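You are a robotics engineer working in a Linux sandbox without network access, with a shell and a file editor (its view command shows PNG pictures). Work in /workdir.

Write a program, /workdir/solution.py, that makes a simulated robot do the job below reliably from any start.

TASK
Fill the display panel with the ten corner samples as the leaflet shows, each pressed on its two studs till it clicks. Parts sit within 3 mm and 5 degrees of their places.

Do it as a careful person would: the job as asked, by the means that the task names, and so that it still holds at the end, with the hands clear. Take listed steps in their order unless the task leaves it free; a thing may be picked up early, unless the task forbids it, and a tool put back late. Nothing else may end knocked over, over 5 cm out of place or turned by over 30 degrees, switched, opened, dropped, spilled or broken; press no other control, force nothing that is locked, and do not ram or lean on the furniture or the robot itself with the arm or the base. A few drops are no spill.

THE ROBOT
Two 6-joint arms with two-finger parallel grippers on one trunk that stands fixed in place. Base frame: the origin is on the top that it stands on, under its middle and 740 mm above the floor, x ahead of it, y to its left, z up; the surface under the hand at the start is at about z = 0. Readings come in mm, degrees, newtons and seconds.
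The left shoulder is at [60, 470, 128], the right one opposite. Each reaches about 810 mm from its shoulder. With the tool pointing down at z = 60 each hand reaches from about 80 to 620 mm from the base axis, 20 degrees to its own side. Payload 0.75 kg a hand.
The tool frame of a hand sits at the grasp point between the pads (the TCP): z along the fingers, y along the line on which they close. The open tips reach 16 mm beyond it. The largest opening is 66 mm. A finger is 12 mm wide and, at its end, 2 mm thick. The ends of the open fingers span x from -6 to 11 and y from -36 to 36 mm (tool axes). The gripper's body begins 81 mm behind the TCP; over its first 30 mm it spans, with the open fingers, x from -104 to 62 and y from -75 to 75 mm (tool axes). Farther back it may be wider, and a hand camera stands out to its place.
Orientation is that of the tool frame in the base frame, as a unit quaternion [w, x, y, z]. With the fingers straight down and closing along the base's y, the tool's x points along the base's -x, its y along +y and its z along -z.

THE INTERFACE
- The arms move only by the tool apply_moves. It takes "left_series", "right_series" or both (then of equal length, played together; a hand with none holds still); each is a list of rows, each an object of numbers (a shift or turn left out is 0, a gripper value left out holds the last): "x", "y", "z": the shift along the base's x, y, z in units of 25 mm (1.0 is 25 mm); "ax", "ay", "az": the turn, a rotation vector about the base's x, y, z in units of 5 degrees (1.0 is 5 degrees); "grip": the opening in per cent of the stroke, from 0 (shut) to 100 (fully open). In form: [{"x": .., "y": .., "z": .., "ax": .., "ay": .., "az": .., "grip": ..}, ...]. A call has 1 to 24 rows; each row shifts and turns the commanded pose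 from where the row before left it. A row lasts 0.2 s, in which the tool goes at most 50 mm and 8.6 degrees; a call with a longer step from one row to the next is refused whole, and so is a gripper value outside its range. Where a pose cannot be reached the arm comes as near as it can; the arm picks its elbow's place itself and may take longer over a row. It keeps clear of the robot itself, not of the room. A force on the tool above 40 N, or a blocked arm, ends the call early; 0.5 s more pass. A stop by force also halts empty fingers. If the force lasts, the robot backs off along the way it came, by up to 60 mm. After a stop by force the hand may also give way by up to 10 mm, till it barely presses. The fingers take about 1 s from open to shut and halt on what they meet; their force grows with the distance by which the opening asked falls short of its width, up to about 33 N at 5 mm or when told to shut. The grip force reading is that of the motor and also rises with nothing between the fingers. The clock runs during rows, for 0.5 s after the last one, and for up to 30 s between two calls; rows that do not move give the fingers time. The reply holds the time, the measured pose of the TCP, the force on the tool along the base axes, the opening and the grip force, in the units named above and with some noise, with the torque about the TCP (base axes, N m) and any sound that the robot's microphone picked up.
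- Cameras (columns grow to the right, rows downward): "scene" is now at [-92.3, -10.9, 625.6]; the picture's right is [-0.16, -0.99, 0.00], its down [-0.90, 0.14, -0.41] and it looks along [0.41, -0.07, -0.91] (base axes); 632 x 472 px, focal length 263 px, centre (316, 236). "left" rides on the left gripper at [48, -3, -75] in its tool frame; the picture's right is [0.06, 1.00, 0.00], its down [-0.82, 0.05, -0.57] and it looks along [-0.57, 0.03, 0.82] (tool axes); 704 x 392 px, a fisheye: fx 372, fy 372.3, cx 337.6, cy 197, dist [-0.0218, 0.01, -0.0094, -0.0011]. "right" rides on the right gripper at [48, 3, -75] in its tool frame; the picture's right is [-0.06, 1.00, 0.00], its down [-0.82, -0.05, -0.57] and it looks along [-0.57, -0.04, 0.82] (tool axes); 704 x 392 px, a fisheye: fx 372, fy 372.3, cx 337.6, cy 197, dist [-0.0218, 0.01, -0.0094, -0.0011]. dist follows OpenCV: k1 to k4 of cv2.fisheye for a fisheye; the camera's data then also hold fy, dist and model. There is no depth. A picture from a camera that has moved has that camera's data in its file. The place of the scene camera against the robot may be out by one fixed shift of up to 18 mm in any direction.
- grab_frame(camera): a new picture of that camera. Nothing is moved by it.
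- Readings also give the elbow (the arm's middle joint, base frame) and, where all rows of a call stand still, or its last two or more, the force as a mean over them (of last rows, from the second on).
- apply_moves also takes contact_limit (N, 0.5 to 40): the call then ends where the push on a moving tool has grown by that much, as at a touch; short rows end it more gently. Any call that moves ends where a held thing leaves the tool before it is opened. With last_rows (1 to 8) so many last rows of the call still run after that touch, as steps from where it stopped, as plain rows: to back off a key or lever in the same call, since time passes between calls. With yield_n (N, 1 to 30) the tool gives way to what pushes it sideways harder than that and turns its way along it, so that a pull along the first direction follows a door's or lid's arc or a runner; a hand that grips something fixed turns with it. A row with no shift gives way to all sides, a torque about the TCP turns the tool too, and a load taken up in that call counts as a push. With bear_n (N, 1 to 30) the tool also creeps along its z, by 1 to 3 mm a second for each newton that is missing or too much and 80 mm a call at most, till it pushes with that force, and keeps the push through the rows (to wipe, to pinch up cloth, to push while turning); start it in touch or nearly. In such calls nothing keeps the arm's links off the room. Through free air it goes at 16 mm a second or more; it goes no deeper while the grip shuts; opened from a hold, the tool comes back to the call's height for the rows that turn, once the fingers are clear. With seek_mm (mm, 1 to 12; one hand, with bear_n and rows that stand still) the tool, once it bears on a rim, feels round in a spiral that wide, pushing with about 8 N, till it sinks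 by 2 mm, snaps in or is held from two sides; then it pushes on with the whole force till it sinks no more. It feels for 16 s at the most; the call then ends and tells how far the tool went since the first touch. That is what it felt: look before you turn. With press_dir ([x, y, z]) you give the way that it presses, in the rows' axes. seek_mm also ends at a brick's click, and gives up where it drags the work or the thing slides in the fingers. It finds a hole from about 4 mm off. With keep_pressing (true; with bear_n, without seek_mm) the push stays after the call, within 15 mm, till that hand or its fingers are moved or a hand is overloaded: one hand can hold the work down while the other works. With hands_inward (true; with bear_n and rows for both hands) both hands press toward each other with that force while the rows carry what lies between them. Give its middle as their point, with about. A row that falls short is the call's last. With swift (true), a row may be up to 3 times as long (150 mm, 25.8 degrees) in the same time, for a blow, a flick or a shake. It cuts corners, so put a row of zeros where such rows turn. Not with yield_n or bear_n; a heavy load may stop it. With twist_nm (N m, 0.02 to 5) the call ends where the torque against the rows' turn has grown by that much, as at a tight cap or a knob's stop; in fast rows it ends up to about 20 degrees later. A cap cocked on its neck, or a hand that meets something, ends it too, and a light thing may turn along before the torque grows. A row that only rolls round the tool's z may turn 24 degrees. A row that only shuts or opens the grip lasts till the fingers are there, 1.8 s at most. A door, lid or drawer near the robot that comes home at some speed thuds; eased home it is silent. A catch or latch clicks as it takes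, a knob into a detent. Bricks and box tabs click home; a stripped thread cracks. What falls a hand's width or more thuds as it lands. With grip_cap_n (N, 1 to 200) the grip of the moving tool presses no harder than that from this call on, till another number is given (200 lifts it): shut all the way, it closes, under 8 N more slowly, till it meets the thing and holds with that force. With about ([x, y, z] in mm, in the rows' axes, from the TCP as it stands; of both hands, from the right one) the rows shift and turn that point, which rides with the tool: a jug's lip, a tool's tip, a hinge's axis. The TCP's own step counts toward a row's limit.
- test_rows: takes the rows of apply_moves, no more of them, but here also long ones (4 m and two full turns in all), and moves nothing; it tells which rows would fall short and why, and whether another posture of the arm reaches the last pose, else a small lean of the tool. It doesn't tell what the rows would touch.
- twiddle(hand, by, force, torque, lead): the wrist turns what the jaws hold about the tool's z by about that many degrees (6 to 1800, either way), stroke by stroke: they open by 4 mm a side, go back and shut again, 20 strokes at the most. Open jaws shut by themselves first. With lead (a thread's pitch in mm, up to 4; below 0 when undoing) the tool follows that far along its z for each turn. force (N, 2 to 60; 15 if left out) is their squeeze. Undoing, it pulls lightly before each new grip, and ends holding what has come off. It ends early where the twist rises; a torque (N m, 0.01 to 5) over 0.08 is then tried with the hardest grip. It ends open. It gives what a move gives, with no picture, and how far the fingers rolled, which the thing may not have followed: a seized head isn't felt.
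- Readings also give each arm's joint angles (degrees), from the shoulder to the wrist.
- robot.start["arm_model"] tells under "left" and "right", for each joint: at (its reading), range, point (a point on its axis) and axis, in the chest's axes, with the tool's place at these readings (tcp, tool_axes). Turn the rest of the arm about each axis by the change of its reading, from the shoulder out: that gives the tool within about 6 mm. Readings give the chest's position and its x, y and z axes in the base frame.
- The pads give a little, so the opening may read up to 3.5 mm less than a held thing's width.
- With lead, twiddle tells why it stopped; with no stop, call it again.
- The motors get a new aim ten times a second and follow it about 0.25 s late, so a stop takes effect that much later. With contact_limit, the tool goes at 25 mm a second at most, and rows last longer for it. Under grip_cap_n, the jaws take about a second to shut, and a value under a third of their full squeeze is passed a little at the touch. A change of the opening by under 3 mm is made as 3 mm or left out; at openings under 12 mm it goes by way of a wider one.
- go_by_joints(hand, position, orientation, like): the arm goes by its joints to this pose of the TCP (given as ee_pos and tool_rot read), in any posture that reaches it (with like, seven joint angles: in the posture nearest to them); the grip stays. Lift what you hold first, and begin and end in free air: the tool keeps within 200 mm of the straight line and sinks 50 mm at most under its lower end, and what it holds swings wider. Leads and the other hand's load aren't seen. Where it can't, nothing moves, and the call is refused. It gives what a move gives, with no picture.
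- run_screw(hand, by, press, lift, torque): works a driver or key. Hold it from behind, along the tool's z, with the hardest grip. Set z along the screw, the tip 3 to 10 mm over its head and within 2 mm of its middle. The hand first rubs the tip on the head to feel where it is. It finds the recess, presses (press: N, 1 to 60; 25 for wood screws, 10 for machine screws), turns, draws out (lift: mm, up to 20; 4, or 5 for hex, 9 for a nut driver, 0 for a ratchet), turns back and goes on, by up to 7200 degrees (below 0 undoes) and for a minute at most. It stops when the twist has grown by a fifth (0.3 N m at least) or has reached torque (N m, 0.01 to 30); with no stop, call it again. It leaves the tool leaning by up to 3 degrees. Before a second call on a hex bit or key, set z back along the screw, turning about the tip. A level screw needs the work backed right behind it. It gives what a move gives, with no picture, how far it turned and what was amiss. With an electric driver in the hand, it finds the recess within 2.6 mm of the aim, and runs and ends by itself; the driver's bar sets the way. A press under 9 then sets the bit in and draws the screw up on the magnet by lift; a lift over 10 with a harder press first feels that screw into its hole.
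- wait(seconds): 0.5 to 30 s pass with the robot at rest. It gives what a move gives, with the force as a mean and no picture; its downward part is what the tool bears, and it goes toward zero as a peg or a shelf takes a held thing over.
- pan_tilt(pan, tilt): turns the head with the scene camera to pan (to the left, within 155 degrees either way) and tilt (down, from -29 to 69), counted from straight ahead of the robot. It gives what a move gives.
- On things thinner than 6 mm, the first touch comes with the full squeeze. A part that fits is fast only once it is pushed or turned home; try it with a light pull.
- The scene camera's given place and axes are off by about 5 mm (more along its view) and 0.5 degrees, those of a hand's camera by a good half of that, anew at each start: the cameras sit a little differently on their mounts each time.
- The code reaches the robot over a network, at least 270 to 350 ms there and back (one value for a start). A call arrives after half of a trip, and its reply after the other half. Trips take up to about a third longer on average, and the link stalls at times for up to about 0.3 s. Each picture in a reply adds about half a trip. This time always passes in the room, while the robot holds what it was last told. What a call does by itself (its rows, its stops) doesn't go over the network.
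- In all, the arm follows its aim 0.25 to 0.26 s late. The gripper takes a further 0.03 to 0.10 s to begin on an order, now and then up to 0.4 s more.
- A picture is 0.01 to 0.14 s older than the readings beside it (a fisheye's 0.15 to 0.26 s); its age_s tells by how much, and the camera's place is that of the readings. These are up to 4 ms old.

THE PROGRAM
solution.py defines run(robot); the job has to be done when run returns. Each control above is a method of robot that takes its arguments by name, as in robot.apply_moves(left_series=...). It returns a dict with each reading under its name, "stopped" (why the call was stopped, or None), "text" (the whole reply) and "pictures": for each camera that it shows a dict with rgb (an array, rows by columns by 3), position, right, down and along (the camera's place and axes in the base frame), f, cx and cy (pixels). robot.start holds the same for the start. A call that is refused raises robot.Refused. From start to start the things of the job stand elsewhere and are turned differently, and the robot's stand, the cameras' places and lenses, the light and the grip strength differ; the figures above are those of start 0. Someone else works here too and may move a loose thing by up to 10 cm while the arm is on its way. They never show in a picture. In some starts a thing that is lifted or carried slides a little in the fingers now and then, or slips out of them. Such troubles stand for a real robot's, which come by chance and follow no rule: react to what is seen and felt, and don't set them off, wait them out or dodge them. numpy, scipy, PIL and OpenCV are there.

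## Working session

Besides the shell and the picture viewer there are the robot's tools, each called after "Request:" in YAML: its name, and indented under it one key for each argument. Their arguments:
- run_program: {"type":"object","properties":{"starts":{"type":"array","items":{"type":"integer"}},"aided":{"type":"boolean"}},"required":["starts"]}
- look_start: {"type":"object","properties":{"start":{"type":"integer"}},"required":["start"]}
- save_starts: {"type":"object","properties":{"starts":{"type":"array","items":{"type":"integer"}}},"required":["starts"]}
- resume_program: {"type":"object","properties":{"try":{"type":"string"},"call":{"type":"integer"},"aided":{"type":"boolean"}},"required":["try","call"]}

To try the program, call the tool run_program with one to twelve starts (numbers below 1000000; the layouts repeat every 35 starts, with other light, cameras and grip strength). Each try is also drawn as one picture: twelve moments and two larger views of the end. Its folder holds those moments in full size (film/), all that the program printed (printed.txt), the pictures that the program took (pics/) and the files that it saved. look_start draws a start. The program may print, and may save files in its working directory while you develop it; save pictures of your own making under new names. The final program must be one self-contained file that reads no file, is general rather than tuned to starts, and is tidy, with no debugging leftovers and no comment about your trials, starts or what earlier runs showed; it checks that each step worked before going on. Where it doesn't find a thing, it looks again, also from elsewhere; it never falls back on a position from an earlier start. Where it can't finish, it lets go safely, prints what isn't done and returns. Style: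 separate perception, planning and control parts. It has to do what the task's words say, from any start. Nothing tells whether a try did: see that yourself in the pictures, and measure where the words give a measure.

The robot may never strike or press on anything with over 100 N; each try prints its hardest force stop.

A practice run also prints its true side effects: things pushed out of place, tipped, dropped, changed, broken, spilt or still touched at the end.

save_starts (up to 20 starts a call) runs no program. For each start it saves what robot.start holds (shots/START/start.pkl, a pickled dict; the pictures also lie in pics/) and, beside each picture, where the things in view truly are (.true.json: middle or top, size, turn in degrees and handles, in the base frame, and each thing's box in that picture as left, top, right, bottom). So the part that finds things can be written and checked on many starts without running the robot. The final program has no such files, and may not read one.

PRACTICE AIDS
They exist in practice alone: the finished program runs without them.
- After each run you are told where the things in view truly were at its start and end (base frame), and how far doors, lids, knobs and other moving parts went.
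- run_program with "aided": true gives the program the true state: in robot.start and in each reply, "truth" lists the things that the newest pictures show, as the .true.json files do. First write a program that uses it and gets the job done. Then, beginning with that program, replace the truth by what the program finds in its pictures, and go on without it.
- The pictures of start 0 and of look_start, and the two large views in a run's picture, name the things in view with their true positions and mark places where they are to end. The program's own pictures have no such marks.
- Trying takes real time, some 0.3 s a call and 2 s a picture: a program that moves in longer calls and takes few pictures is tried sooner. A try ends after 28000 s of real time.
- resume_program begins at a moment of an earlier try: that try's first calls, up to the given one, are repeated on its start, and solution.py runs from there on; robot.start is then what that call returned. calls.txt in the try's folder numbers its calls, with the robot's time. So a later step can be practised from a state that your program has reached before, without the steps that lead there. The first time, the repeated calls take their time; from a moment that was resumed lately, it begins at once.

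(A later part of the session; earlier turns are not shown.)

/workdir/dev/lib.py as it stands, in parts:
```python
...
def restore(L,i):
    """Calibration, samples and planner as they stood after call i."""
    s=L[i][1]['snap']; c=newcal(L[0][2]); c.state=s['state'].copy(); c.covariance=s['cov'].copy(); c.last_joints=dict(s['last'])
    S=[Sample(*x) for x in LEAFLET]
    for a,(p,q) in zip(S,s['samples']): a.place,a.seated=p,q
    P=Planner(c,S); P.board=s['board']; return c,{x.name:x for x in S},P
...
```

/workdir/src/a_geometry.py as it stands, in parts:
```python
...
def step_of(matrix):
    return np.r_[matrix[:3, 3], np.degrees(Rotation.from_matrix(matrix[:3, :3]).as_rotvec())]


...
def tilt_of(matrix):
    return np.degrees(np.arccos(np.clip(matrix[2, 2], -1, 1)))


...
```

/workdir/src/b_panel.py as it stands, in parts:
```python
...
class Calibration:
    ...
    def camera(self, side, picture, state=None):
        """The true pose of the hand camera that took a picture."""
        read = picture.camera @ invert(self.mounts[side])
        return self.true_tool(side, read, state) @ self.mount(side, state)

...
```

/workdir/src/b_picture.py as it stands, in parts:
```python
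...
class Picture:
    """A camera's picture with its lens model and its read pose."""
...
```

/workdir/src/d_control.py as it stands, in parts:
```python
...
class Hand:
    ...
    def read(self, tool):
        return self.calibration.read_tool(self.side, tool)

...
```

```bash
cd /workdir; cat src/c_planning.py
```

```text
# ======================================================================
# Planning
# ======================================================================

# The leaflet's steps in their order: sample, row from the far end, column (1 left, -1 right).
LEAFLET = [("blue", 0, -1), ("gold", 0, 1), ("silver", 1, -1), ("black", 1, 1), ("brown", 2, -1),
           ("red", 2, 1), ("pink", 3, -1), ("white", 3, 1), ("orange", 4, -1), ("green", 4, 1)]

STROKE = 66.0
TIP = 16.5
DETOUR = 30.0
TIP_GAP = 5.0
PRESS_OPENING = 2 * STUD_OFFSET - 3
DOWN = pose(turn=(0, 180, 0))


@dataclass
class Sample:
    """What is known of a sample. Its place is the best guess; the sure place is where a hand last saw or left it."""
    name: str
    row: int
    column: int
    place: np.ndarray = None
    sure_place: np.ndarray = None
    seated: bool = False
    held: bool = False
    stubborn: bool = False
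    setbacks: int = 0
    false_places: list = field(default_factory=list)
    tried_grasps: list = field(default_factory=list)

    @property
    def moulding(self):
        return MOULDINGS[self.name]

    @property
    def taking_opening(self):
        return self.moulding.width + 14

    @property
    def seat(self):
        """Where the sample belongs, in the panel's frame."""
        return flat_pose(*stud_middle(self.row, self.column), 135) @ pose(-HOLES.mean(0))


class Solids:
    """Boxes with rounded upright edges, to keep clear of."""

    def __init__(self):
        self.backs, self.halves, self.radii = [], [], []

    def add(self, place, low, high, radius=0.0):
        low, high = np.array(low, float), np.array(high, float)
        self.backs.append(invert(place @ pose((low + high) / 2)))
        self.halves.append((high - low) / 2)
        self.radii.append(radius)

    def add_sample(self, moulding, place):
        self.add(place, (0, 0, 0), (LEG, moulding.width, moulding.height))
        self.add(place, (0, 0, 0), (moulding.width, LEG, moulding.height))

    def heights(self, points):
        """The top of the highest solid over each point."""
        backs, halves = np.array(self.backs), np.array(self.halves)
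        local = points @ backs[:, :3, :3].transpose(0, 2, 1) + backs[:, None, :3, 3]
        inside = (np.abs(local[..., :2]) <= halves[:, None, :2]).all(2)
        return np.where(inside, points[:, 2] + halves[:, 2:] - local[..., 2], 0).max(0)

    def distances(self, points):
        """From each point to the nearest solid; below zero inside one."""
        backs = np.array(self.backs)
        out = np.abs(points @ backs[:, :3, :3].transpose(0, 2, 1) + backs[:, None, :3, 3]) - np.array(self.halves)[:, None]
        level = np.linalg.norm(np.maximum(out[..., :2], 0), axis=2) + np.minimum(out[..., :2].max(2), 0)
        level -= np.array(self.radii)[:, None]
        up = out[..., 2]
        return (np.hypot(np.maximum(level, 0), np.maximum(up, 0)) + np.minimum(np.maximum(level, up), 0)).min(0)


def hand_spheres(opening):
    """The hand as spheres (x, y, z, radius) in the tool's frame; the radii include a safe gap."""
    spheres = []
    for side, behind in product((1, -1), (0, 5, 10, 16, 24, 34, 46, 60, 76)):
        thickness = 2 + 0.4 * behind
        for x, y in product((-6, 0, 6 + min(behind / 6, 5)), (0, thickness)):
            spheres.append((x, side * (opening / 2 + y), TIP - behind, 1.5 + behind / 12))
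    spheres += [(x, y, z, 12) for x, y, z in grid((-25, 25), span(75, 25), (-85, -120))]
    spheres += [(x, y, z, 12) for x, y, z in grid((-100, -75, 58), (-20, 20), (-85, -120))]
    return np.array(spheres)


def laden_spheres(moulding, hold):
    """The hand and the sample in it."""
    leg = grid(np.linspace(0, LEG, 7), (0, moulding.width), (0, moulding.height))
    points = transform(invert(hold), np.r_[leg, leg[:, [1, 0, 2]]])
    return np.r_[hand_spheres(moulding.width), np.c_[points, np.full(len(points), 3)]]


def legs_seen_from(eye, place):
    """Points along a sample's legs, carried along the line of sight to where they would be on the board."""
    leg = grid(np.arange(10, LEG, 8), [10], [9])
    sights = transform(place, np.r_[leg, leg[:, [1, 0, 2]]]) - eye
    return (eye + sights * (BOARD_TOP + 9 - eye[2]) / sights[:, 2:])[:, :2]


@dataclass
class Grasp:
    """Which arm holds a sample, and the tool's pose in the sample's frame."""
    side: str
    hold: np.ndarray
    cost: float


def holds(moulding):
    """Ways to pinch a leg across its width: the tool's pose in the sample's frame, and a cost.

    A flipped hand has its camera over the leg's end, where it sees less of the other leg.
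    """
    ways = [(0, lean) for lean in (0, 10, 20, 28)] + [(14, 0), (14, 15), (0, -12)]
    for leg, flipped, (out, lean) in product((0, 1), (False, True), ways):
        along = out + (42 if flipped else moulding.width + 15)
        tips = np.array([along, moulding.width / 2, TIP_GAP + 6 * np.sin(np.radians(abs(lean)))])
        upright = flat_pose(*(tips[[1, 0, 2]] if leg else tips), 90 * leg)
        hold = upright @ pose(turn=(0, lean, 0)) @ pose(turn=(0, 0, 180 * flipped)) @ DOWN @ pose((0, 0, -TIP))
        yield hold, 2.0 * flipped + (lean / 14) ** 2 + out / 3 + 2.0 * (lean < 0)


class Planner:
    """Chooses grasps and routes, in true poses, that the arms reach and that touch nothing."""

    CARRY = 14.0

    def __init__(self, calibration, samples):
        self.calibration, self.samples = calibration, samples
        self.board = self.leaflet = None

    def room(self):
        """The zones round the board where things stand, and the robot's own feet."""
        solids, board = Solids(), self.board
        (x, y), far = BOARD_HALF, 900
        solids.add(board, (-far, -far, -50), (far, -y - 158, far))
        solids.add(board, (-55, y + 15, -50), (far, far, 81))
        solids.add(board, (-30, y + 40, -50), (far, far, 105))
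        middle, half = (0, LEAFLET_HALF[1] + 100) if self.leaflet is None else (self.leaflet, LEAFLET_HALF[1] + 12)
        solids.add(board @ pose((x + 17, middle, 0), (0, LEAFLET_LEAN - 2, 0)), (0, -half, -50), (200, half, 300))
        solids.add(np.eye(4), (0, 0, 0), (0, 0, far), 45)
        for linkage in self.calibration.linkages.values():
            foot = pose((*linkage.shoulder[:2], 0))
            solids.add(foot, (-60, -60, 0), (52, 60, 20), 55)
            solids.add(foot, (0, 0, 0), (0, 0, 140), 72)
        return solids

    def solids(self, without=None, loose=True, with_room=True):
        """The table, the board, the panel, the seated samples and the loose ones."""
        solids, panel = self.room() if with_room else Solids(), self.calibration.panel()
        solids.add(np.eye(4), (-900, -900, -50), (900, 900, 0))
        solids.add(self.board, (*-BOARD_HALF, -50), (*BOARD_HALF, 0))
        solids.add(panel, (*-PANEL_HALF, -50), (*PANEL_HALF, 0))
        for sample in self.samples:
            lying = loose and not sample.held and sample.place is not None
            if sample is not without and (sample.seated or lying):
                solids.add_sample(sample.moulding, panel @ sample.seat if sample.seated else sample.place)
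        return solids

    def rests(self, sample, place, loose=True):
        """The ways in which a sample may rest on what is under it, at about this place."""
        moulding, ground, found = sample.moulding, self.solids(sample, loose, with_room=False), []
        level = flat_pose(*transform(place, moulding.middle)[:2], 0, yaw_of(place))
        sole = moulding.sole() - moulding.middle * (1, 1, 0)
        for shift in ((0, 0, 0), (8, 0, 0), (-8, 0, 0), (0, 8, 0), (0, -8, 0)):
            heights = ground.heights(transform(level, sole + shift))
            plane = linprog((0, 0, 1), -np.c_[sole[:, :2], np.ones(len(sole))], -heights, bounds=(None, None)).x
            if all(np.abs((plane - other) * (20, 20, 1)).max() > 1.5 for other in found):
                found.append(plane)
        return [level @ pose((0, 0, z), np.degrees(np.arctan([along_y, -along_x, 0]))) @ pose(-moulding.middle * (1, 1, 0))
                for along_x, along_y, z in found]

    def is_above_ground(self, sample, place):
        """Whether a place is clear of the inside of what is known to be there: board, panel and seated samples."""
        sole = transform(place, sample.moulding.sole())
        return np.percentile(sole[:, 2] - self.solids(loose=False, with_room=False).heights(sole), 10) > -6

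    def come_to_rest(self, sample, sighted, eye):
        """How a sample rests that an eye has sighted as if it lay at the board's level."""
        ground, sight = self.solids(loose=False, with_room=False), eye - transform(sighted, sample.moulding.middle)
        for height in (32, 24, 16, 8, 0, -BOARD_TOP):
            place = shifted(sighted, sight * height / sight[2])
            if np.percentile(ground.heights(transform(place, sample.moulding.sole())), 70) > place[2, 3] - 4:
                break
        return self.rests(sample, place, loose=False)[0]

    def assign(self, sightings, eye):
        """Give each loose sample its surest sighting.

        One counts for more near the sample's last place, and for less where it was looked for in vain
        or where it covers another sample.
        """
        def worth(option):
            merit, _, _, legs = option
            return merit - 0.35 * (np.linalg.norm(legs[:, None] - taken, axis=2).min(1, initial=99) < 12).mean()

        def distance(legs, place):
            return np.linalg.norm(legs - legs_seen_from(eye, place), axis=1).mean()

        loose = {sample.name: sample for sample in self.samples if not sample.seated}
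        seats = [self.calibration.panel() @ sample.seat for sample in self.samples if sample.seated]
        taken, options = np.reshape([legs_seen_from(eye, seat) for seat in seats], (-1, 2)), []
        for merit, name, place in sightings:
            sample, legs = loose[name], legs_seen_from(eye, place)
            last = sample.place if sample.sure_place is None else sample.sure_place
            if last is not None:
                merit += 0.15 * np.exp(-(distance(legs, last) / 140) ** 2)
            merit -= 0.2 * sum(distance(legs, other) < 15 for other in sample.false_places)
            options.append((merit, sample, place, legs))
        for sample in loose.values():
            sample.place = None
        while options and worth(best := max(options, key=worth)) > 0.2:
            _, sample, place, legs = best
            sample.place, taken = self.come_to_rest(sample, place, eye), np.r_[taken, legs]
            options = [option for option in options if option[1] is not sample]

    def clearance(self, solids, side, tool, spheres):
        """The least gap that the arm and these spheres, which ride with the tool, leave.

        It is counted in mm at the fingertips, and in coarser units farther back, where the safe gap is wider.
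        """
        linkage = self.calibration.linkages[side]
        joints = linkage.joints(tool)
        _, points, _ = linkage.chain(joints)
        corner = transform(pose(linkage.shoulder, (0, 0, joints[0])) @ pose(turn=(0, joints[1], 0)), (0, 0, 300))
        centres = np.vstack([transform(tool, spheres[:, :3]), corner, points[2], points[4]])
        radii = np.r_[spheres[:, 3], 58, 58, 58]
        return ((solids.distances(centres) - radii) / np.clip(radii / 3, 1, 4)).min()

    def margin(self, side, *tools):
        linkage = self.calibration.linkages[side]
        return min(linkage.margin(self.calibration.read_joints(side, tool)) for tool in tools)

    def carry_height(self):
        """How high a carried sample's underside goes."""
        tops = [sample.moulding.height for sample in self.samples if sample.seated]
        return PANEL_TOP + max(tops, default=STUD_HEIGHT) + self.CARRY

    @staticmethod
    def viewpoint(tool):
        """Where the hand's camera sees the sample that the tool is to take."""
        return raised(tool @ pose((15, 0, 0)), 50)

    def viewing_opening(self, sample, side, tool):
        """The fingers open wide to clear the camera's view, unless it is tight there."""
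        roomy = self.clearance(self.solids(), side, self.viewpoint(tool), hand_spheres(STROKE)) > 3
        return STROKE if roomy else sample.taking_opening

    def stand_cost(self, solids, side, tool, opening, *also):
        """How tight it is to stand at a pose and above it; infinite where it can't be done."""
        margin = self.margin(side, tool, *also)
        if margin < 3:
            return np.inf
        gap = min(self.clearance(solids, side, where, hand_spheres(opening)) for where in (tool, *also))
        return np.inf if gap < -1.5 else 3 * max(0, 1 - margin / 14) ** 2 + 2 * max(0, 1 - gap / 2)

    def taking_cost(self, solids, sample, side, tool):
        return self.stand_cost(solids, side, tool, sample.taking_opening, raised(tool, 25), self.viewpoint(tool))

    def leaving_cost(self, solids, sample, side, tool):
        return self.stand_cost(solids, side, tool, sample.moulding.width + 5, raised(tool, 36))

    def grasps(self, sample, place):
        """The grasps that take a sample at a place, best first. One that can't seat it counts as a detour."""
        solids, seat, found = self.solids(sample), self.calibration.panel() @ sample.seat, []
        for side, (hold, cost) in product(self.calibration.linkages, holds(sample.moulding)):
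            cost += self.taking_cost(solids, sample, side, place @ hold)
            cost += 4 * sum(tried.side == side and apart(tried.hold, hold) < 15 for tried in sample.tried_grasps)
            if np.isfinite(cost):
                found.append(Grasp(side, hold, cost + min(self.leaving_cost(solids, sample, side, seat @ hold), DETOUR)))
        return sorted(found, key=lambda grasp: grasp.cost)

    def can_seat(self, sample, side, hold):
        seat = raised(self.calibration.panel() @ sample.seat, 3)
        return np.isfinite(self.leaving_cost(self.solids(sample), sample, side, seat @ hold))

    def pressing_pose(self, sample, rolls):
        """The arm and pose with which a fingertip rests on the sample over each stud. Rolls: each arm's last joint."""
        middle = self.calibration.panel() @ pose(stud_middle(sample.row, sample.column) + (2, 0, sample.moulding.height))
        solids, found = self.solids(sample), []
        for side, yaw in product(rolls, (0, 180)):
            tool = middle @ flat_pose(0, 0, 0, yaw) @ DOWN @ pose((-3, 0, -TIP))
            roll = abs(self.calibration.read_joints(side, tool)[5] - rolls[side])
            reach = np.linalg.norm(tool[:3, 3] - self.calibration.linkages[side].shoulder)
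            found.append((self.stand_cost(solids, side, raised(tool, 8), PRESS_OPENING) + roll / 180 + reach / 40, side, tool))
        return min(found, key=lambda option: option[0])[1:]

    def spare_place(self, sample, side, hold):
        """A free place on the board where a held sample can be put down and then be taken to its seat.

        Failing that, the place from which it was taken.
        """
        solids, moulding, places = self.solids(sample), sample.moulding, []
        for x, y, yaw in grid(span(105, 35), np.r_[220:400:35, -220:-400:-35], span(165, 15)):
            place = self.board @ flat_pose(x, y, 0, 135 + yaw) @ pose(-moulding.middle * (1, 1, 0))
            places.append((abs(yaw) / 3 + abs(y) / 10 + abs(x) / 10 + 30 * (y * sample.column < 0), place))
        for _, place in sorted(places, key=lambda pair: pair[0]):
            rim = transform(place, moulding.sole()[::7])
            if solids.heights(rim).min() < BOARD_TOP - 1 or solids.distances(rim + (0, 0, 16)).min() < 15.5:
                continue
            if self.leaving_cost(solids, sample, side, raised(place, 3) @ hold) < 3:
                if any(grasp.cost < 6 for grasp in self.grasps(sample, place)):
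                    return place
        return self.rests(sample, sample.place)[0]

    def route(self, side, start, goal, spheres, least_height):
        """Poses that lead from start to goal: up, across, if need be by way of the open board, and down."""
        linkage, solids = self.calibration.linkages[side], self.solids()
        hub = transform(self.board, (-20, 220 * np.sign(linkage.shoulder[1]), 0))
        best, widest = None, -np.inf
        for extra, share in product((0, 30, 70), (None, 0.5, 0.0, 1.0)):
            ends = [raised(end, max(0, least_height + extra - end[2, 3])) for end in (start, goal)]
            stops = list(ends)
            if share is not None:
                first, last = (self.calibration.read_joints(side, end) for end in ends)
                stops.insert(1, self.over_hub(side, first + share * (last - first), (*hub[:2], least_height + extra)))
            gap = min(self.leg_clearance(solids, side, a, b, spheres) for a, b in zip(stops, stops[1:]))
            if gap > widest + 0.5 or best is None:
                best, widest = stops, gap
            if gap > 2:
                break
        return best + [goal]

    def over_hub(self, side, joints, position):
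        """An upright tool at a position, with its roll joint as in this posture."""
        linkage = self.calibration.linkages[side]
        upright = linkage.joints(frame(DOWN[:3, :3], position))
        return self.calibration.true_tool(side, linkage.tool(np.r_[upright[:5], joints[5]]))

    def leg_clearance(self, solids, side, start, goal, spheres):
        linkage = self.calibration.linkages[side]
        first, last = (self.calibration.read_joints(side, end) for end in (start, goal))
        gap = np.inf
        for read in linkage.between(first, last, 12, 30):
            if linkage.margin(linkage.joints(read)) < -4:
                return -99
            gap = min(gap, self.clearance(solids, side, self.calibration.true_tool(side, read), spheres))
        return gap
```

View /workdir/tmp/a.png

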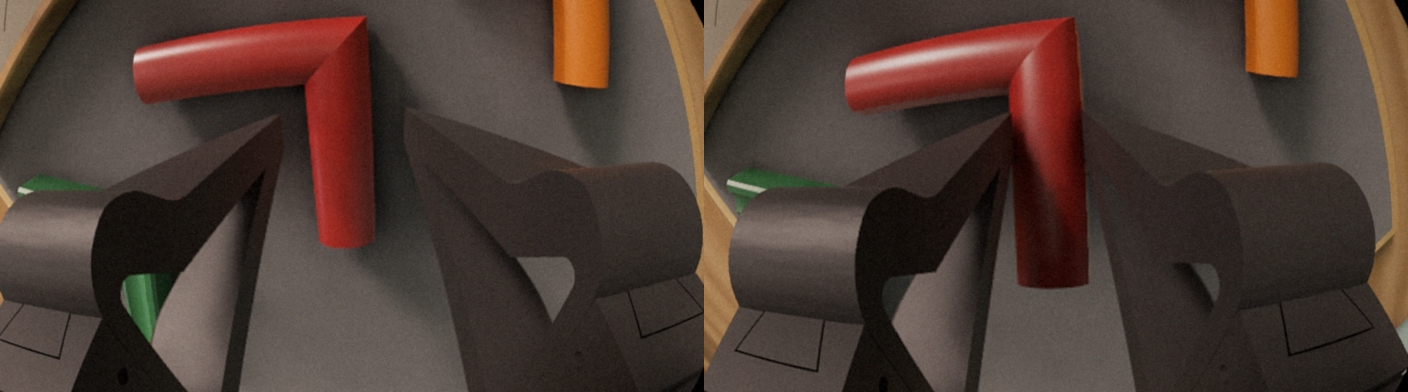

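```bash
cd /workdir; cat src/b_sample.py
```

```text
# ======================================================================
# Perception: the corner samples
# ======================================================================

LEG = 76.0
HOLES = np.array([(41.1, 9.1, 0), (9.1, 41.1, 0)])
REBATE = (3.0, 5.0)


def hole_offsets(place, reference):
    """Where a sample's holes lie from where they would at a reference place, in that place's frame."""
    return transform(invert(reference) @ place, HOLES) - HOLES


def apart(place, reference):
    return np.abs(hole_offsets(place, reference)).max()


class Moulding:
    """A mitred corner sample. Its frame lies at the foot of the outer corner, x and y along the legs.

    The crown is the top of its cross-section, from the outer side to the inner, as (inward, up).
    The colour is (brightness, red over green, green over blue), as logarithms against the panel's face.
    """

    # A crease that shows within this angle (in radians) of an outline merges with it.
    RESOLVED = 0.016

    def __init__(self, crown, colour, gloss=0.3):
        self.crown, self.colour = np.array(crown, float), np.array(colour)
        self.spread = np.r_[gloss, 0.05 + 0.16 * np.abs(self.colour[1:])]
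        self.width, self.height = self.crown.max(0)
        foot = self.width - REBATE[0]
        self.profile = np.vstack([(0, 0), self.crown, (self.width, REBATE[1]), (foot, REBATE[1]), (foot, 0)])
        self.sides = np.roll(self.profile, -1, 0) - self.profile
        self.normals = unit(self.sides)[:, ::-1] * (-1, 1)
        self.creased = (self.normals * np.roll(self.normals, 1, 0)).sum(1) < np.cos(np.radians(33))
        self.middle = np.array([LEG / 4 + self.width / 3, LEG / 4 + self.width / 3, self.height / 2])
        self.pieces = self.cut_up(margin=1.2)

    def cut_up(self, margin):
        """The corners of short convex pieces that together enclose the sample, with a margin."""
        section = self.profile + margin * np.sign(self.profile - self.profile.max(0) / 2)
        cuts = np.linspace(-margin, LEG + margin, 5)
        leg = np.array([[(x, *corner) for x in ends for corner in section] for ends in zip(cuts, cuts[1:])])
        leg[..., 0] = np.maximum(leg[..., 0], leg[..., 1])
        return np.r_[leg, leg[..., [1, 0, 2]]]

    def turned(self, place, turn):
        return place @ pose(self.middle, turn) @ pose(-self.middle)

    def face_points(self):
        """Points along the top of both legs."""
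        leg = grid(np.arange(14, LEG - 5, 4), self.width * np.array([0.3, 0.5, 0.7]), [self.height - 4])
        return np.r_[leg, leg[:, [1, 0, 2]]]

    def sole(self):
        """Points round the underside."""
        leg = grid(np.linspace(0, LEG, 20), (0, self.width - REBATE[0]), [0])
        return np.r_[leg, leg[:, [1, 0, 2]]]

    def unlikeness(self, colours):
        """How far colours are from this sample's, in units of what light and gloss do to it."""
        return np.linalg.norm((colours - self.colour) / self.spread, axis=-1)

    def has_colour(self, colour):
        nearest = min(other.unlikeness(colour) for other in MOULDINGS.values())
        return self.unlikeness(colour) < min(nearest + 1.3, 5.5)

    def top(self, x, y):
        inward = np.minimum(x, y)
        inside = (inward >= 0) & (inward <= self.width) & (np.maximum(x, y) <= LEG)
        return np.where(inside, np.interp(inward, *self.crown.T), -99)

    def hides(self, points, eye):
        """Whether the sample lies between these points and the eye, all in its own frame."""
        path = points[:, None] + unit(eye - points)[:, None] * np.r_[1:8, 8:50:2][:, None]
        x, y, z = path.transpose(2, 0, 1)
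        above_foot = z > np.where(np.minimum(x, y) > self.width - REBATE[0], REBATE[1], 0)
        return (above_foot & (z < self.top(x, y) - 0.12)).any(1)

    def leg_edges(self, eye, spacing):
        """The edges of the leg along x that face the eye: points, tangents, and whether they outline it."""
        facing = ((eye[1:] - self.profile) * self.normals).sum(1) > 0
        outlines = facing != np.roll(facing, 1)
        sights = unit(self.profile - eye[1:])
        distinct = np.linalg.norm(sights[:, None] - sights[outlines], axis=2).min(1, initial=1) > self.RESOLVED
        edges = []
        for (inward, up), outline, shown in zip(self.profile, outlines, outlines | facing & self.creased & distinct):
            if shown:
                edges += [(x, inward, up, spacing / 3, 0, 0, outline) for x in np.arange(inward + 2, LEG - 1, spacing)]
        end_shown = eye[0] > LEG
        for corner, side, shown in zip(self.profile, self.sides, facing):
            count = int(np.linalg.norm(side) / spacing * 1.6 + 0.6)
            for share in (np.arange(count) + 0.5) / max(count, 1):
                (inward, up), (across, rise) = corner + share * side, side / count / 3
                if shown or end_shown:
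                    edges.append((LEG, inward, up, 0, across, rise, shown != end_shown))
                if shown and inward == 0 and eye[0] > 0:
                    edges.append((0, 0, up, 0, 0, rise, True))
        return np.array(edges).reshape(-1, 7)

    def edges(self, eye, spacing):
        """The edges that show from an eye: points, tangents and weights."""
        edges = np.vstack([self.leg_edges(eye, spacing), self.leg_edges(eye[[1, 0, 2]], spacing)[:, [1, 0, 2, 4, 3, 5, 6]]])
        edges = edges[~self.hides(edges[:, :3], eye)]
        return edges[:, :3], edges[:, 3:6], 0.5 + 0.5 * edges[:, 6]


def flat_crown(width, height):
    return [(0, height - 1), (1, height), (width - 1, height), (width, height - 1)]


def round_crown(width, height):
    shares = np.array([0, 0.075, 0.15, 0.25, 0.37, 0.5, 0.63, 0.75, 0.85, 0.925, 1])
    return np.c_[width * shares, height * (0.69 + 0.31 * np.sin(np.pi * shares).clip(0) ** 0.56)]


def stepped_crown(width, height):
    return np.array([(0, 1), (0.335, 1), (0.335, 0.88), (0.66, 0.88), (0.66, 0.755), (1, 0.755)]) * (width, height)


def scooped_crown(width, height):
    return np.array([(0, 0.91), (0.08, 1), (0.25, 0.98), (0.295, 0.92), (0.365, 0.835), (0.53, 0.75), (0.7, 0.725),
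                     (0.815, 0.74), (0.9, 0.78), (1, 0.72)]) * (width, height)


MOULDINGS = {
    "blue": Moulding(stepped_crown(21, 18.6), (-0.71, -0.48, -0.66)),
    "gold": Moulding(scooped_crown(23, 20), (-0.61, 0.23, 0.77)),
    "silver": Moulding(round_crown(19, 17.2), (-0.25, -0.10, -0.11), gloss=0.5),
    "black": Moulding(flat_crown(18, 18), (-1.25, -0.04, -0.13), gloss=0.4),
    "brown": Moulding(scooped_crown(23, 20), (-0.67, 0.2, 0.02)),
    "red": Moulding(round_crown(20, 18), (-0.64, 0.96, -0.01)),
    "pink": Moulding(flat_crown(18, 17), (0.23, 0.26, -0.23)),
    "white": Moulding(stepped_crown(22, 18), (0.31, -0.05, -0.08)),
    "orange": Moulding(round_crown(21, 18), (-0.35, 0.48, 0.71)),
    "green": Moulding(scooped_crown(20, 18), (-0.65, -0.6, 0.31)),
}


class SampleView:
    """Finds a sample, lying or held, in one picture of a hand's camera."""

    REACHES = (6, 4, 2.5, 2)

    def __init__(self, picture, moulding):
        self.picture, self.moulding = picture, moulding
        self.edges = EdgeView(picture, spacing=2.5, shrink=2, blur=2.6)
        self.fit = None

    def keep_best(self, starts, covariance, is_possible=lambda placed: True):
        fits = [self.edges.fit(self.moulding, start, covariance(start), self.REACHES) for start in starts]
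        self.fit = max(fits + [self.fit] * bool(self.fit),
                       key=lambda fit: fit.support * min(fit.count, 70) * is_possible(fit.placed))

    def found(self, least):
        return self.fit.support > least and self.fit.count > 45

    def evidence(self):
        """How much the fitted outline stands out from the edges that any picture has by chance."""
        picture, placed = self.picture, self.fit.placed
        points, tangents, weights = self.moulding.edges(invert(placed)[:3, 3], 2.5)
        outline = (weights == 1) & picture.shows(transform(placed, points))
        matches = match_edges(picture, placed, points[outline], tangents[outline], 2)
        return (matches.weights * (np.abs(matches.errors(picture, placed)) < 1.2) - 0.45).sum()

    def accepted(self, camera, guess):
        """The place that was found, or None; the farther from the guess, the better it has to fit."""
        place = camera @ self.fit.placed
        return place if self.found(np.interp(apart(place, guess), (10, 25), (0.5, 0.72))) else None

    def lying(self, camera, guess, reach, turn, rests):
        """The sample's place near a guess, or None. rests(place) gives the ways in which it may rest there."""
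        back, moulding, place = invert(camera), self.moulding, guess

        def covariance(placed):
            sway = (1.2, 0.7, 0.7) if tilt_of(camera @ placed) < 0.5 else (2.5, 3, 3)
            return spread_about(pose(moulding.middle), (3, 3, *sway, 3))

        def as_high(rest):
            return raised(rest, np.clip(transform(place - rest, moulding.middle)[2], -4, 4))

        for near, angle, count in ((reach, turn, 5), (4, 3, 3)):
            ways = [as_high(rest) for rest in rests(place)] + [place] * bool(tilt_of(place) > 2)
            poses = [back @ moulding.turned(way, (0, 0, yaw)) for way in ways for yaw in span(angle, 3)]
            shifts = grid(span(near, 2), span(near, 2), [0]) @ back[:3, :3].T
            self.keep_best([placed for _, placed in self.edges.search(moulding, poses, shifts, count)], covariance)
            place = camera @ self.fit.placed
        return self.accepted(camera, guess)

    def tumbled(self, camera, guess, is_possible):
        """The sample's place near a guess, or None, when it may lean on anything in any way."""
        back, moulding = invert(camera), self.moulding
        covariance = spread_about(pose(moulding.middle), (5, 5, 5, 8, 8, 5))
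        place = flat_pose(*transform(guess, moulding.middle), yaw_of(guess)) @ pose(-moulding.middle)
        coarse = EdgeView(self.picture, spacing=2.5, shrink=3, blur=4.5)
        stages = [(coarse, 3, 33, 21, 24, 18), (self.edges, 1.25, 7.5, 9, 15, 7.5), (self.edges, 1, 5, 7, 8, 4)]
        for view, step, reach, rise, tilt, turn in stages:
            turns = grid(span(tilt, 4 * step), span(tilt, 4 * step), span(turn, 2 * step))
            poses = [back @ moulding.turned(place, turn) for turn in turns if np.hypot(*turn[:2]) < 1.2 * tilt]
            sight = camera[:3, 3] - transform(place, moulding.middle)
            ways = np.array([(1, 0, 0), (0, 1, 0), sight / sight[2]]) @ back[:3, :3].T
            shifts = grid(span(reach, step), span(reach, step), span(rise, 2.3 * step)) @ ways
            self.keep_best([placed for _, placed in view.search(moulding, poses, shifts, 12)],
                           lambda _: covariance, lambda placed: is_possible(camera @ placed))
            place = camera @ self.fit.placed
        return self.accepted(camera, guess) if is_possible(place) else None

    def anywhere(self, camera, guess, white):
        """Roughly where the sample lies in a wide circle round a guess, turned any way; or None."""
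        back, moulding, starts, found = invert(camera), self.moulding, [], []
        coarse = EdgeView(self.picture, spacing=2.5, shrink=3, blur=4.5)
        covariance = spread_about(pose(moulding.middle), (5, 5, 8, 8, 8, 5))
        middle = transform(guess, moulding.middle) * (1, 1, 0)
        poses = [back @ flat_pose(*middle, yaw) @ pose(-moulding.middle) for yaw in range(0, 360, 6)]
        for tile in grid(span(70, 70), span(70, 70), (17, 33)):
            shifts = (tile + grid(span(36, 3), span(36, 3), [0])) @ back[:3, :3].T
            starts += coarse.search(moulding, poses, shifts, 4)
        for _, start in sorted(starts, key=lambda pair: -pair[0])[:40]:
            self.fit = self.edges.fit(moulding, start, covariance, (9, 6, 4, 2))
            if self.found(0.5) and self.has_own_colour(white):
                found.append((self.evidence(), camera @ self.fit.placed))
        return max(found, key=itemgetter(0))[1] if found else None

    def held(self, mount, hold):
        """A held sample's pose in the camera's frame, or None. Hold is the tool's last pose in its frame."""
        tool, pads = invert(mount), pose((0, 0, 10))
        covariance = spread_about(hold @ pads, (4, 1.5, 4, 1.5, 4, 1.0))
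        for reach, turn, least in ((3, 3, 0.85), (12, 15, 0.8), (21, 39, 0.62)):
            poses = [tool @ pads @ pose(turn=(0, pitch, 0)) @ invert(hold @ pads) for pitch in span(turn, 1.5)]
            shifts = grid(span(reach, 1 + reach / 20), span(1.5, 1.5), span(reach * 0.8, 1.5)) @ tool[:3, :3].T
            starts = self.edges.search(self.moulding, poses, shifts, 3 if reach < 5 else 7)
            self.keep_best([placed for _, placed in starts], lambda _: covariance)
            if self.found(least):
                return self.fit.placed
        return None

    def has_own_colour(self, white):
        """Whether each leg that shows has the sample's colour."""
        legs = np.split(transform(self.fit.placed, self.moulding.face_points()), 2)
        legs = [points[self.picture.shows(points)] for points in legs]
        colours = [np.median(self.picture.colours(points), 0) - white for points in legs if len(points) > 5]
        return bool(colours) and all(self.moulding.has_colour(colour) for colour in colours)
```

```bash
cd /workdir; cat dev/lib.py; cat tmp/v6.py; grep -h "held" runs/02[2-9]_start*/trace.txt runs/030_start*/trace.txt | grep slid | wc -l;  grep -h " took gap" runs/02[2-9]_start*/trace.txt runs/030_start*/trace.txt | wc -l
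```

```text
"""Development loader: the program's parts, joined, plus helpers."""
import pickle, glob, json, os, time, sys
ORDER=['a_geometry','b_picture','b_sample','b_panel','b_survey','c_planning','d_control','e_job']
STROKE=66.0
for _n in ORDER:
    _p=f'/workdir/src/{_n}.py'
    if os.path.exists(_p): exec(compile(open(_p).read(),_p,'exec'))
np.set_printoptions(precision=2,suppress=True,linewidth=220)
def readpose(r,h):
    w,x,y,z=r[h+'_tool_rot']; return frame(Rotation.from_quat([x,y,z,w]).as_matrix(),r[h+'_ee_pos'])
def newcal(st):
    L={h:Linkage(st['arm_model'][h],np.array(st['chest position'])) for h in('left','right')}
    return Calibration(L,{h:invert(readpose(st,h))@Picture(st['pictures'][h]).camera for h in L})
def save(n,rgb): cv2.imwrite('/workdir/tmp/'+n,np.ascontiguousarray(rgb[...,::-1]))
def tile(ims,cols):
    h=max(i.shape[0] for i in ims); w=max(i.shape[1] for i in ims); M=np.zeros((-(-len(ims)//cols)*h,cols*w,3),np.uint8)
    for k,i in enumerate(ims): r,c=divmod(k,cols); M[r*h:r*h+i.shape[0],c*w:c*w+i.shape[1]]=i
    return M
def down(yaw,lean=0): return pose(turn=(0,0,yaw))@pose(turn=(0,180-lean,0))
class Spy:
    """Wraps the robot: logs every call and its reply."""
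    def __init__(s,robot):
        s.robot=robot; s.start=robot.start; s.Refused=robot.Refused; s.log=[('start',{},robot.start)]; s.last=robot.start; s.note=None
    def __getattr__(s,n):
        f=getattr(s.robot,n)
        def g(**k):
            r=f(**k); s.log.append((n,dict(k,note=s.note),r)); s.note=None
            if 'left_ee_pos' in r: s.last=r
            return r
        return g
    def save(s): pickle.dump(s.log,open('log.pkl','wb'))
    def truth(s,n):
        for _,_,r in s.log[::-1]:
            for t in r.get('truth',[]):
                if t['name'].startswith(n): return t
def truepose(t):
    a=t['yaw']+90
    return flat_pose(*t['centre'][:2],t['foot_top_z'][0],a)@flat_pose(t['size'][1]/2,0,0,135)
def crude(pic):
    pic.clear[:]=cv2.erode((cv2.medianBlur(pic.rgb,9).max(2)>55).astype(np.uint8),np.ones((9,9))); return pic
def runlog(n): return pickle.load(open((glob.glob(f'/workdir/runs/{n}/log.pkl') or glob.glob(f'/workdir/runs/{n}*/log.pkl'))[0],'rb'))
def shot(s):
    st=pickle.load(open(f'/workdir/shots/{s}/start.pkl','rb')); j=json.load(open(f'/workdir/shots/{s}/pics/000_scene.true.json'))
    return st,[v for v in j.values() if isinstance(v,list)][0]
def overlay(p,m,placed,z=2,crop=True,gamma=.7,col=(0,255,0)):
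    im=cv2.resize((255*(p.rgb/255.)**gamma).astype(np.uint8),None,fx=z,fy=z,interpolation=cv2.INTER_CUBIC)
    pts,t,w=m.edges(invert(placed)[:3,3],2.5); px=p.project(transform(placed,pts)); ok=p.shows(transform(placed,pts))
    for q,ww,o in zip(px,w,ok):
        cv2.circle(im,tuple(np.round(((q+.5)*z-.5)*16).astype(int)),14,(90,90,90) if not o else col if ww>.7 else (255,0,255),-1,cv2.LINE_AA,4)
    if crop:
        a=np.maximum(px.min(0)-15,0).astype(int)*z; b=(px.max(0)+15).astype(int)*z; im=im[a[1]:b[1],a[0]:b[0]]
    return im
def panel_overlay(im,p,placed,z=2):
    for P,c in((MARKS[:,0],(0,255,255)),(STUDS,(255,0,0)),(BORDER[:,0],(255,255,0))):
        Q=transform(placed,P); ok=p.shows(Q)
        for q in p.project(Q)[ok]: cv2.circle(im,tuple(np.round(((q+.5)*z-.5)*16).astype(int)),18,c,-1,cv2.LINE_AA,4)
    return im
def restore(L,i):
    """Calibration, samples and planner as they stood after call i."""
    s=L[i][1]['snap']; c=newcal(L[0][2]); c.state=s['state'].copy(); c.covariance=s['cov'].copy(); c.last_joints=dict(s['last'])
    S=[Sample(*x) for x in LEAFLET]
    for a,(p,q) in zip(S,s['samples']): a.place,a.seated=p,q
    P=Planner(c,S); P.board=s['board']; return c,{x.name:x for x in S},P
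def lastread(L,i,side):
    while side+'_ee_pos' not in L[i][2]: i-=1
    return L[i][2]
def truthat(L,i,n):
    while True:
        for t in L[i][2].get('truth',[]):
            if t['name'].startswith(n): return t
        i-=1
# overlay of lying/held fits: run:index ...; green = agreed, red = not
exec(open('/workdir/dev/lib.py').read())
ims=[]; cache={}
for a in sys.argv[1:]:
    run,i=a.split(':'); i=int(i)
    if run not in cache: cache={run:runlog(run)}
    L=cache[run]; n,k,r=L[i]; side=list(r['pictures'])[0]
    p=Picture(r['pictures'][side]); p.clear=k['clear'].astype(np.float32); m=MOULDINGS[k['name']]
    v=SampleView(p,m); v.keep_best([k['placed']],lambda _:np.eye(6)*.01); f=v.fit; z=3
    im=cv2.resize(p.rgb,None,fx=z,fy=z,interpolation=cv2.INTER_CUBIC); raw=im.copy()
    px=p.project(transform(f.placed,f.points))
    for q,o in zip(px,f.agreed): cv2.circle(im,tuple(np.round(((q+.5)*z-.5)*16).astype(int)),20,(0,160,0) if o else (255,0,0),-1,cv2.LINE_AA,4)
    lo=np.maximum(px.min(0)-12,0).astype(int)*z; hi=(px.max(0)+12).astype(int)*z
    ims+=[x[lo[1]:hi[1],lo[0]:hi[0]] for x in (raw,im)]; print(a,round(f.support,2))
save('a.png',tile(ims,2))
189
825
```

```bash
cd /workdir; cat > tmp/q3.py <<'E'
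exec(open('/workdir/dev/lib.py').read())
np.set_printoptions(precision=1,suppress=True,linewidth=220)
import gc
out=[]
for d in sorted(glob.glob('runs/02[2-9]_start*/log.pkl')+glob.glob('runs/030_start*/log.pkl')):
    try: L=pickle.load(open(d,'rb'))
    except Exception as e: print(d,'bad'); continue
    prevheld=None
    for i,(n,k,r) in enumerate(L):
        if k.get('kind')=='held' and 'truth' in r:
            t=[x for x in r['truth'] if x['name'].startswith(k['name'])]
            if not t: continue
            side=list(r['pictures'])[0]
            try: c,S,P=restore(L,i)
            except Exception: continue
            p=Picture(r['pictures'][side]); cam=c.camera(side,p)
            est=tilt_of(cam@k['placed']); d6=step_of(k['mount']@k['placed']@k['hold'])
            out.append((d[5:-8],i,k['name'],t[0]['tilt'],est,*d6,t[0]['foot_top_z'][0]))
    del L; gc.collect()
pickle.dump(out,open('tmp/held_stats.pkl','wb'))
print(len(out))
for o in out:
    if abs(o[3]-o[4])>6 or abs(o[9])>7: print(o[0],o[1],o[2],'true',o[3],'est',round(o[4],1),'slid',np.array(o[5:11]),'foot',o[11])
E
OMP_NUM_THREADS=1 timeout 560 python tmp/q3.py
```

```text
2947
024_start14 200 pink true 19 est 10.0 slid [ 1.9 -0.2  6.2 -2.2 -8.9  0.4] foot 17.0
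024_start14 310 green true 9 est 8.5 slid [ 1.5 -0.4  5.  -2.1 -8.2 -0.8] foot 44.0
024_start23 57 gold true 24 est 15.9 slid [-3.2  0.8  9.8 -2.7 14.9  1.3] foot -5.0
024_start23 59 gold true 8 est 7.6 slid [-1.5 -0.1 -1.6  0.1  8.1 -1.3] foot 53.0
026_start25 279 pink true 0 est 13.2 slid [ -9.2  -2.1  20.7  -0.2 -13.6  -1. ] foot 9.0
026_start28 114 silver true 0 est 7.0 slid [-2.   0.   3.8 -1.1  7.3 -0.7] foot 26.0
029_start12 388 green true 0 est 27.5 slid [-1.4  0.  12.5  0.4 27.1  1. ] foot 9.0
029_start12 410 green true 0 est 22.2 slid [  3.1  -0.7   7.   -0.7 -22.1   0.2] foot 35.0
029_start2 169 brown true 8 est 5.1 slid [ 1.7  2.   8.4  0.6 -8.7 -0.8] foot 54.0
029_start2 171 brown true 9 est 1.8 slid [ 0.8  0.4 -2.7 -1.  -2.  -0.6] foot 47.0
029_start2 174 brown true 10 est 0.9 slid [-0.   0.1 -0.9 -0.2  0.8  0.1] foot 29.0
030_start12 230 red true 26 est 9.5 slid [-1.5 -0.3  5.4  0.4 -9.9 -0.5] foot 0.0
030_start14 238 pink true 22 est 12.9 slid [  2.5  -0.5   5.9  -3.5 -12.3  -0.6] foot 10.0
030_start4 194 brown true 8 est 7.8 slid [ 1.4 -0.8  3.4  2.6 -7.3  0. ] foot 38.0
```

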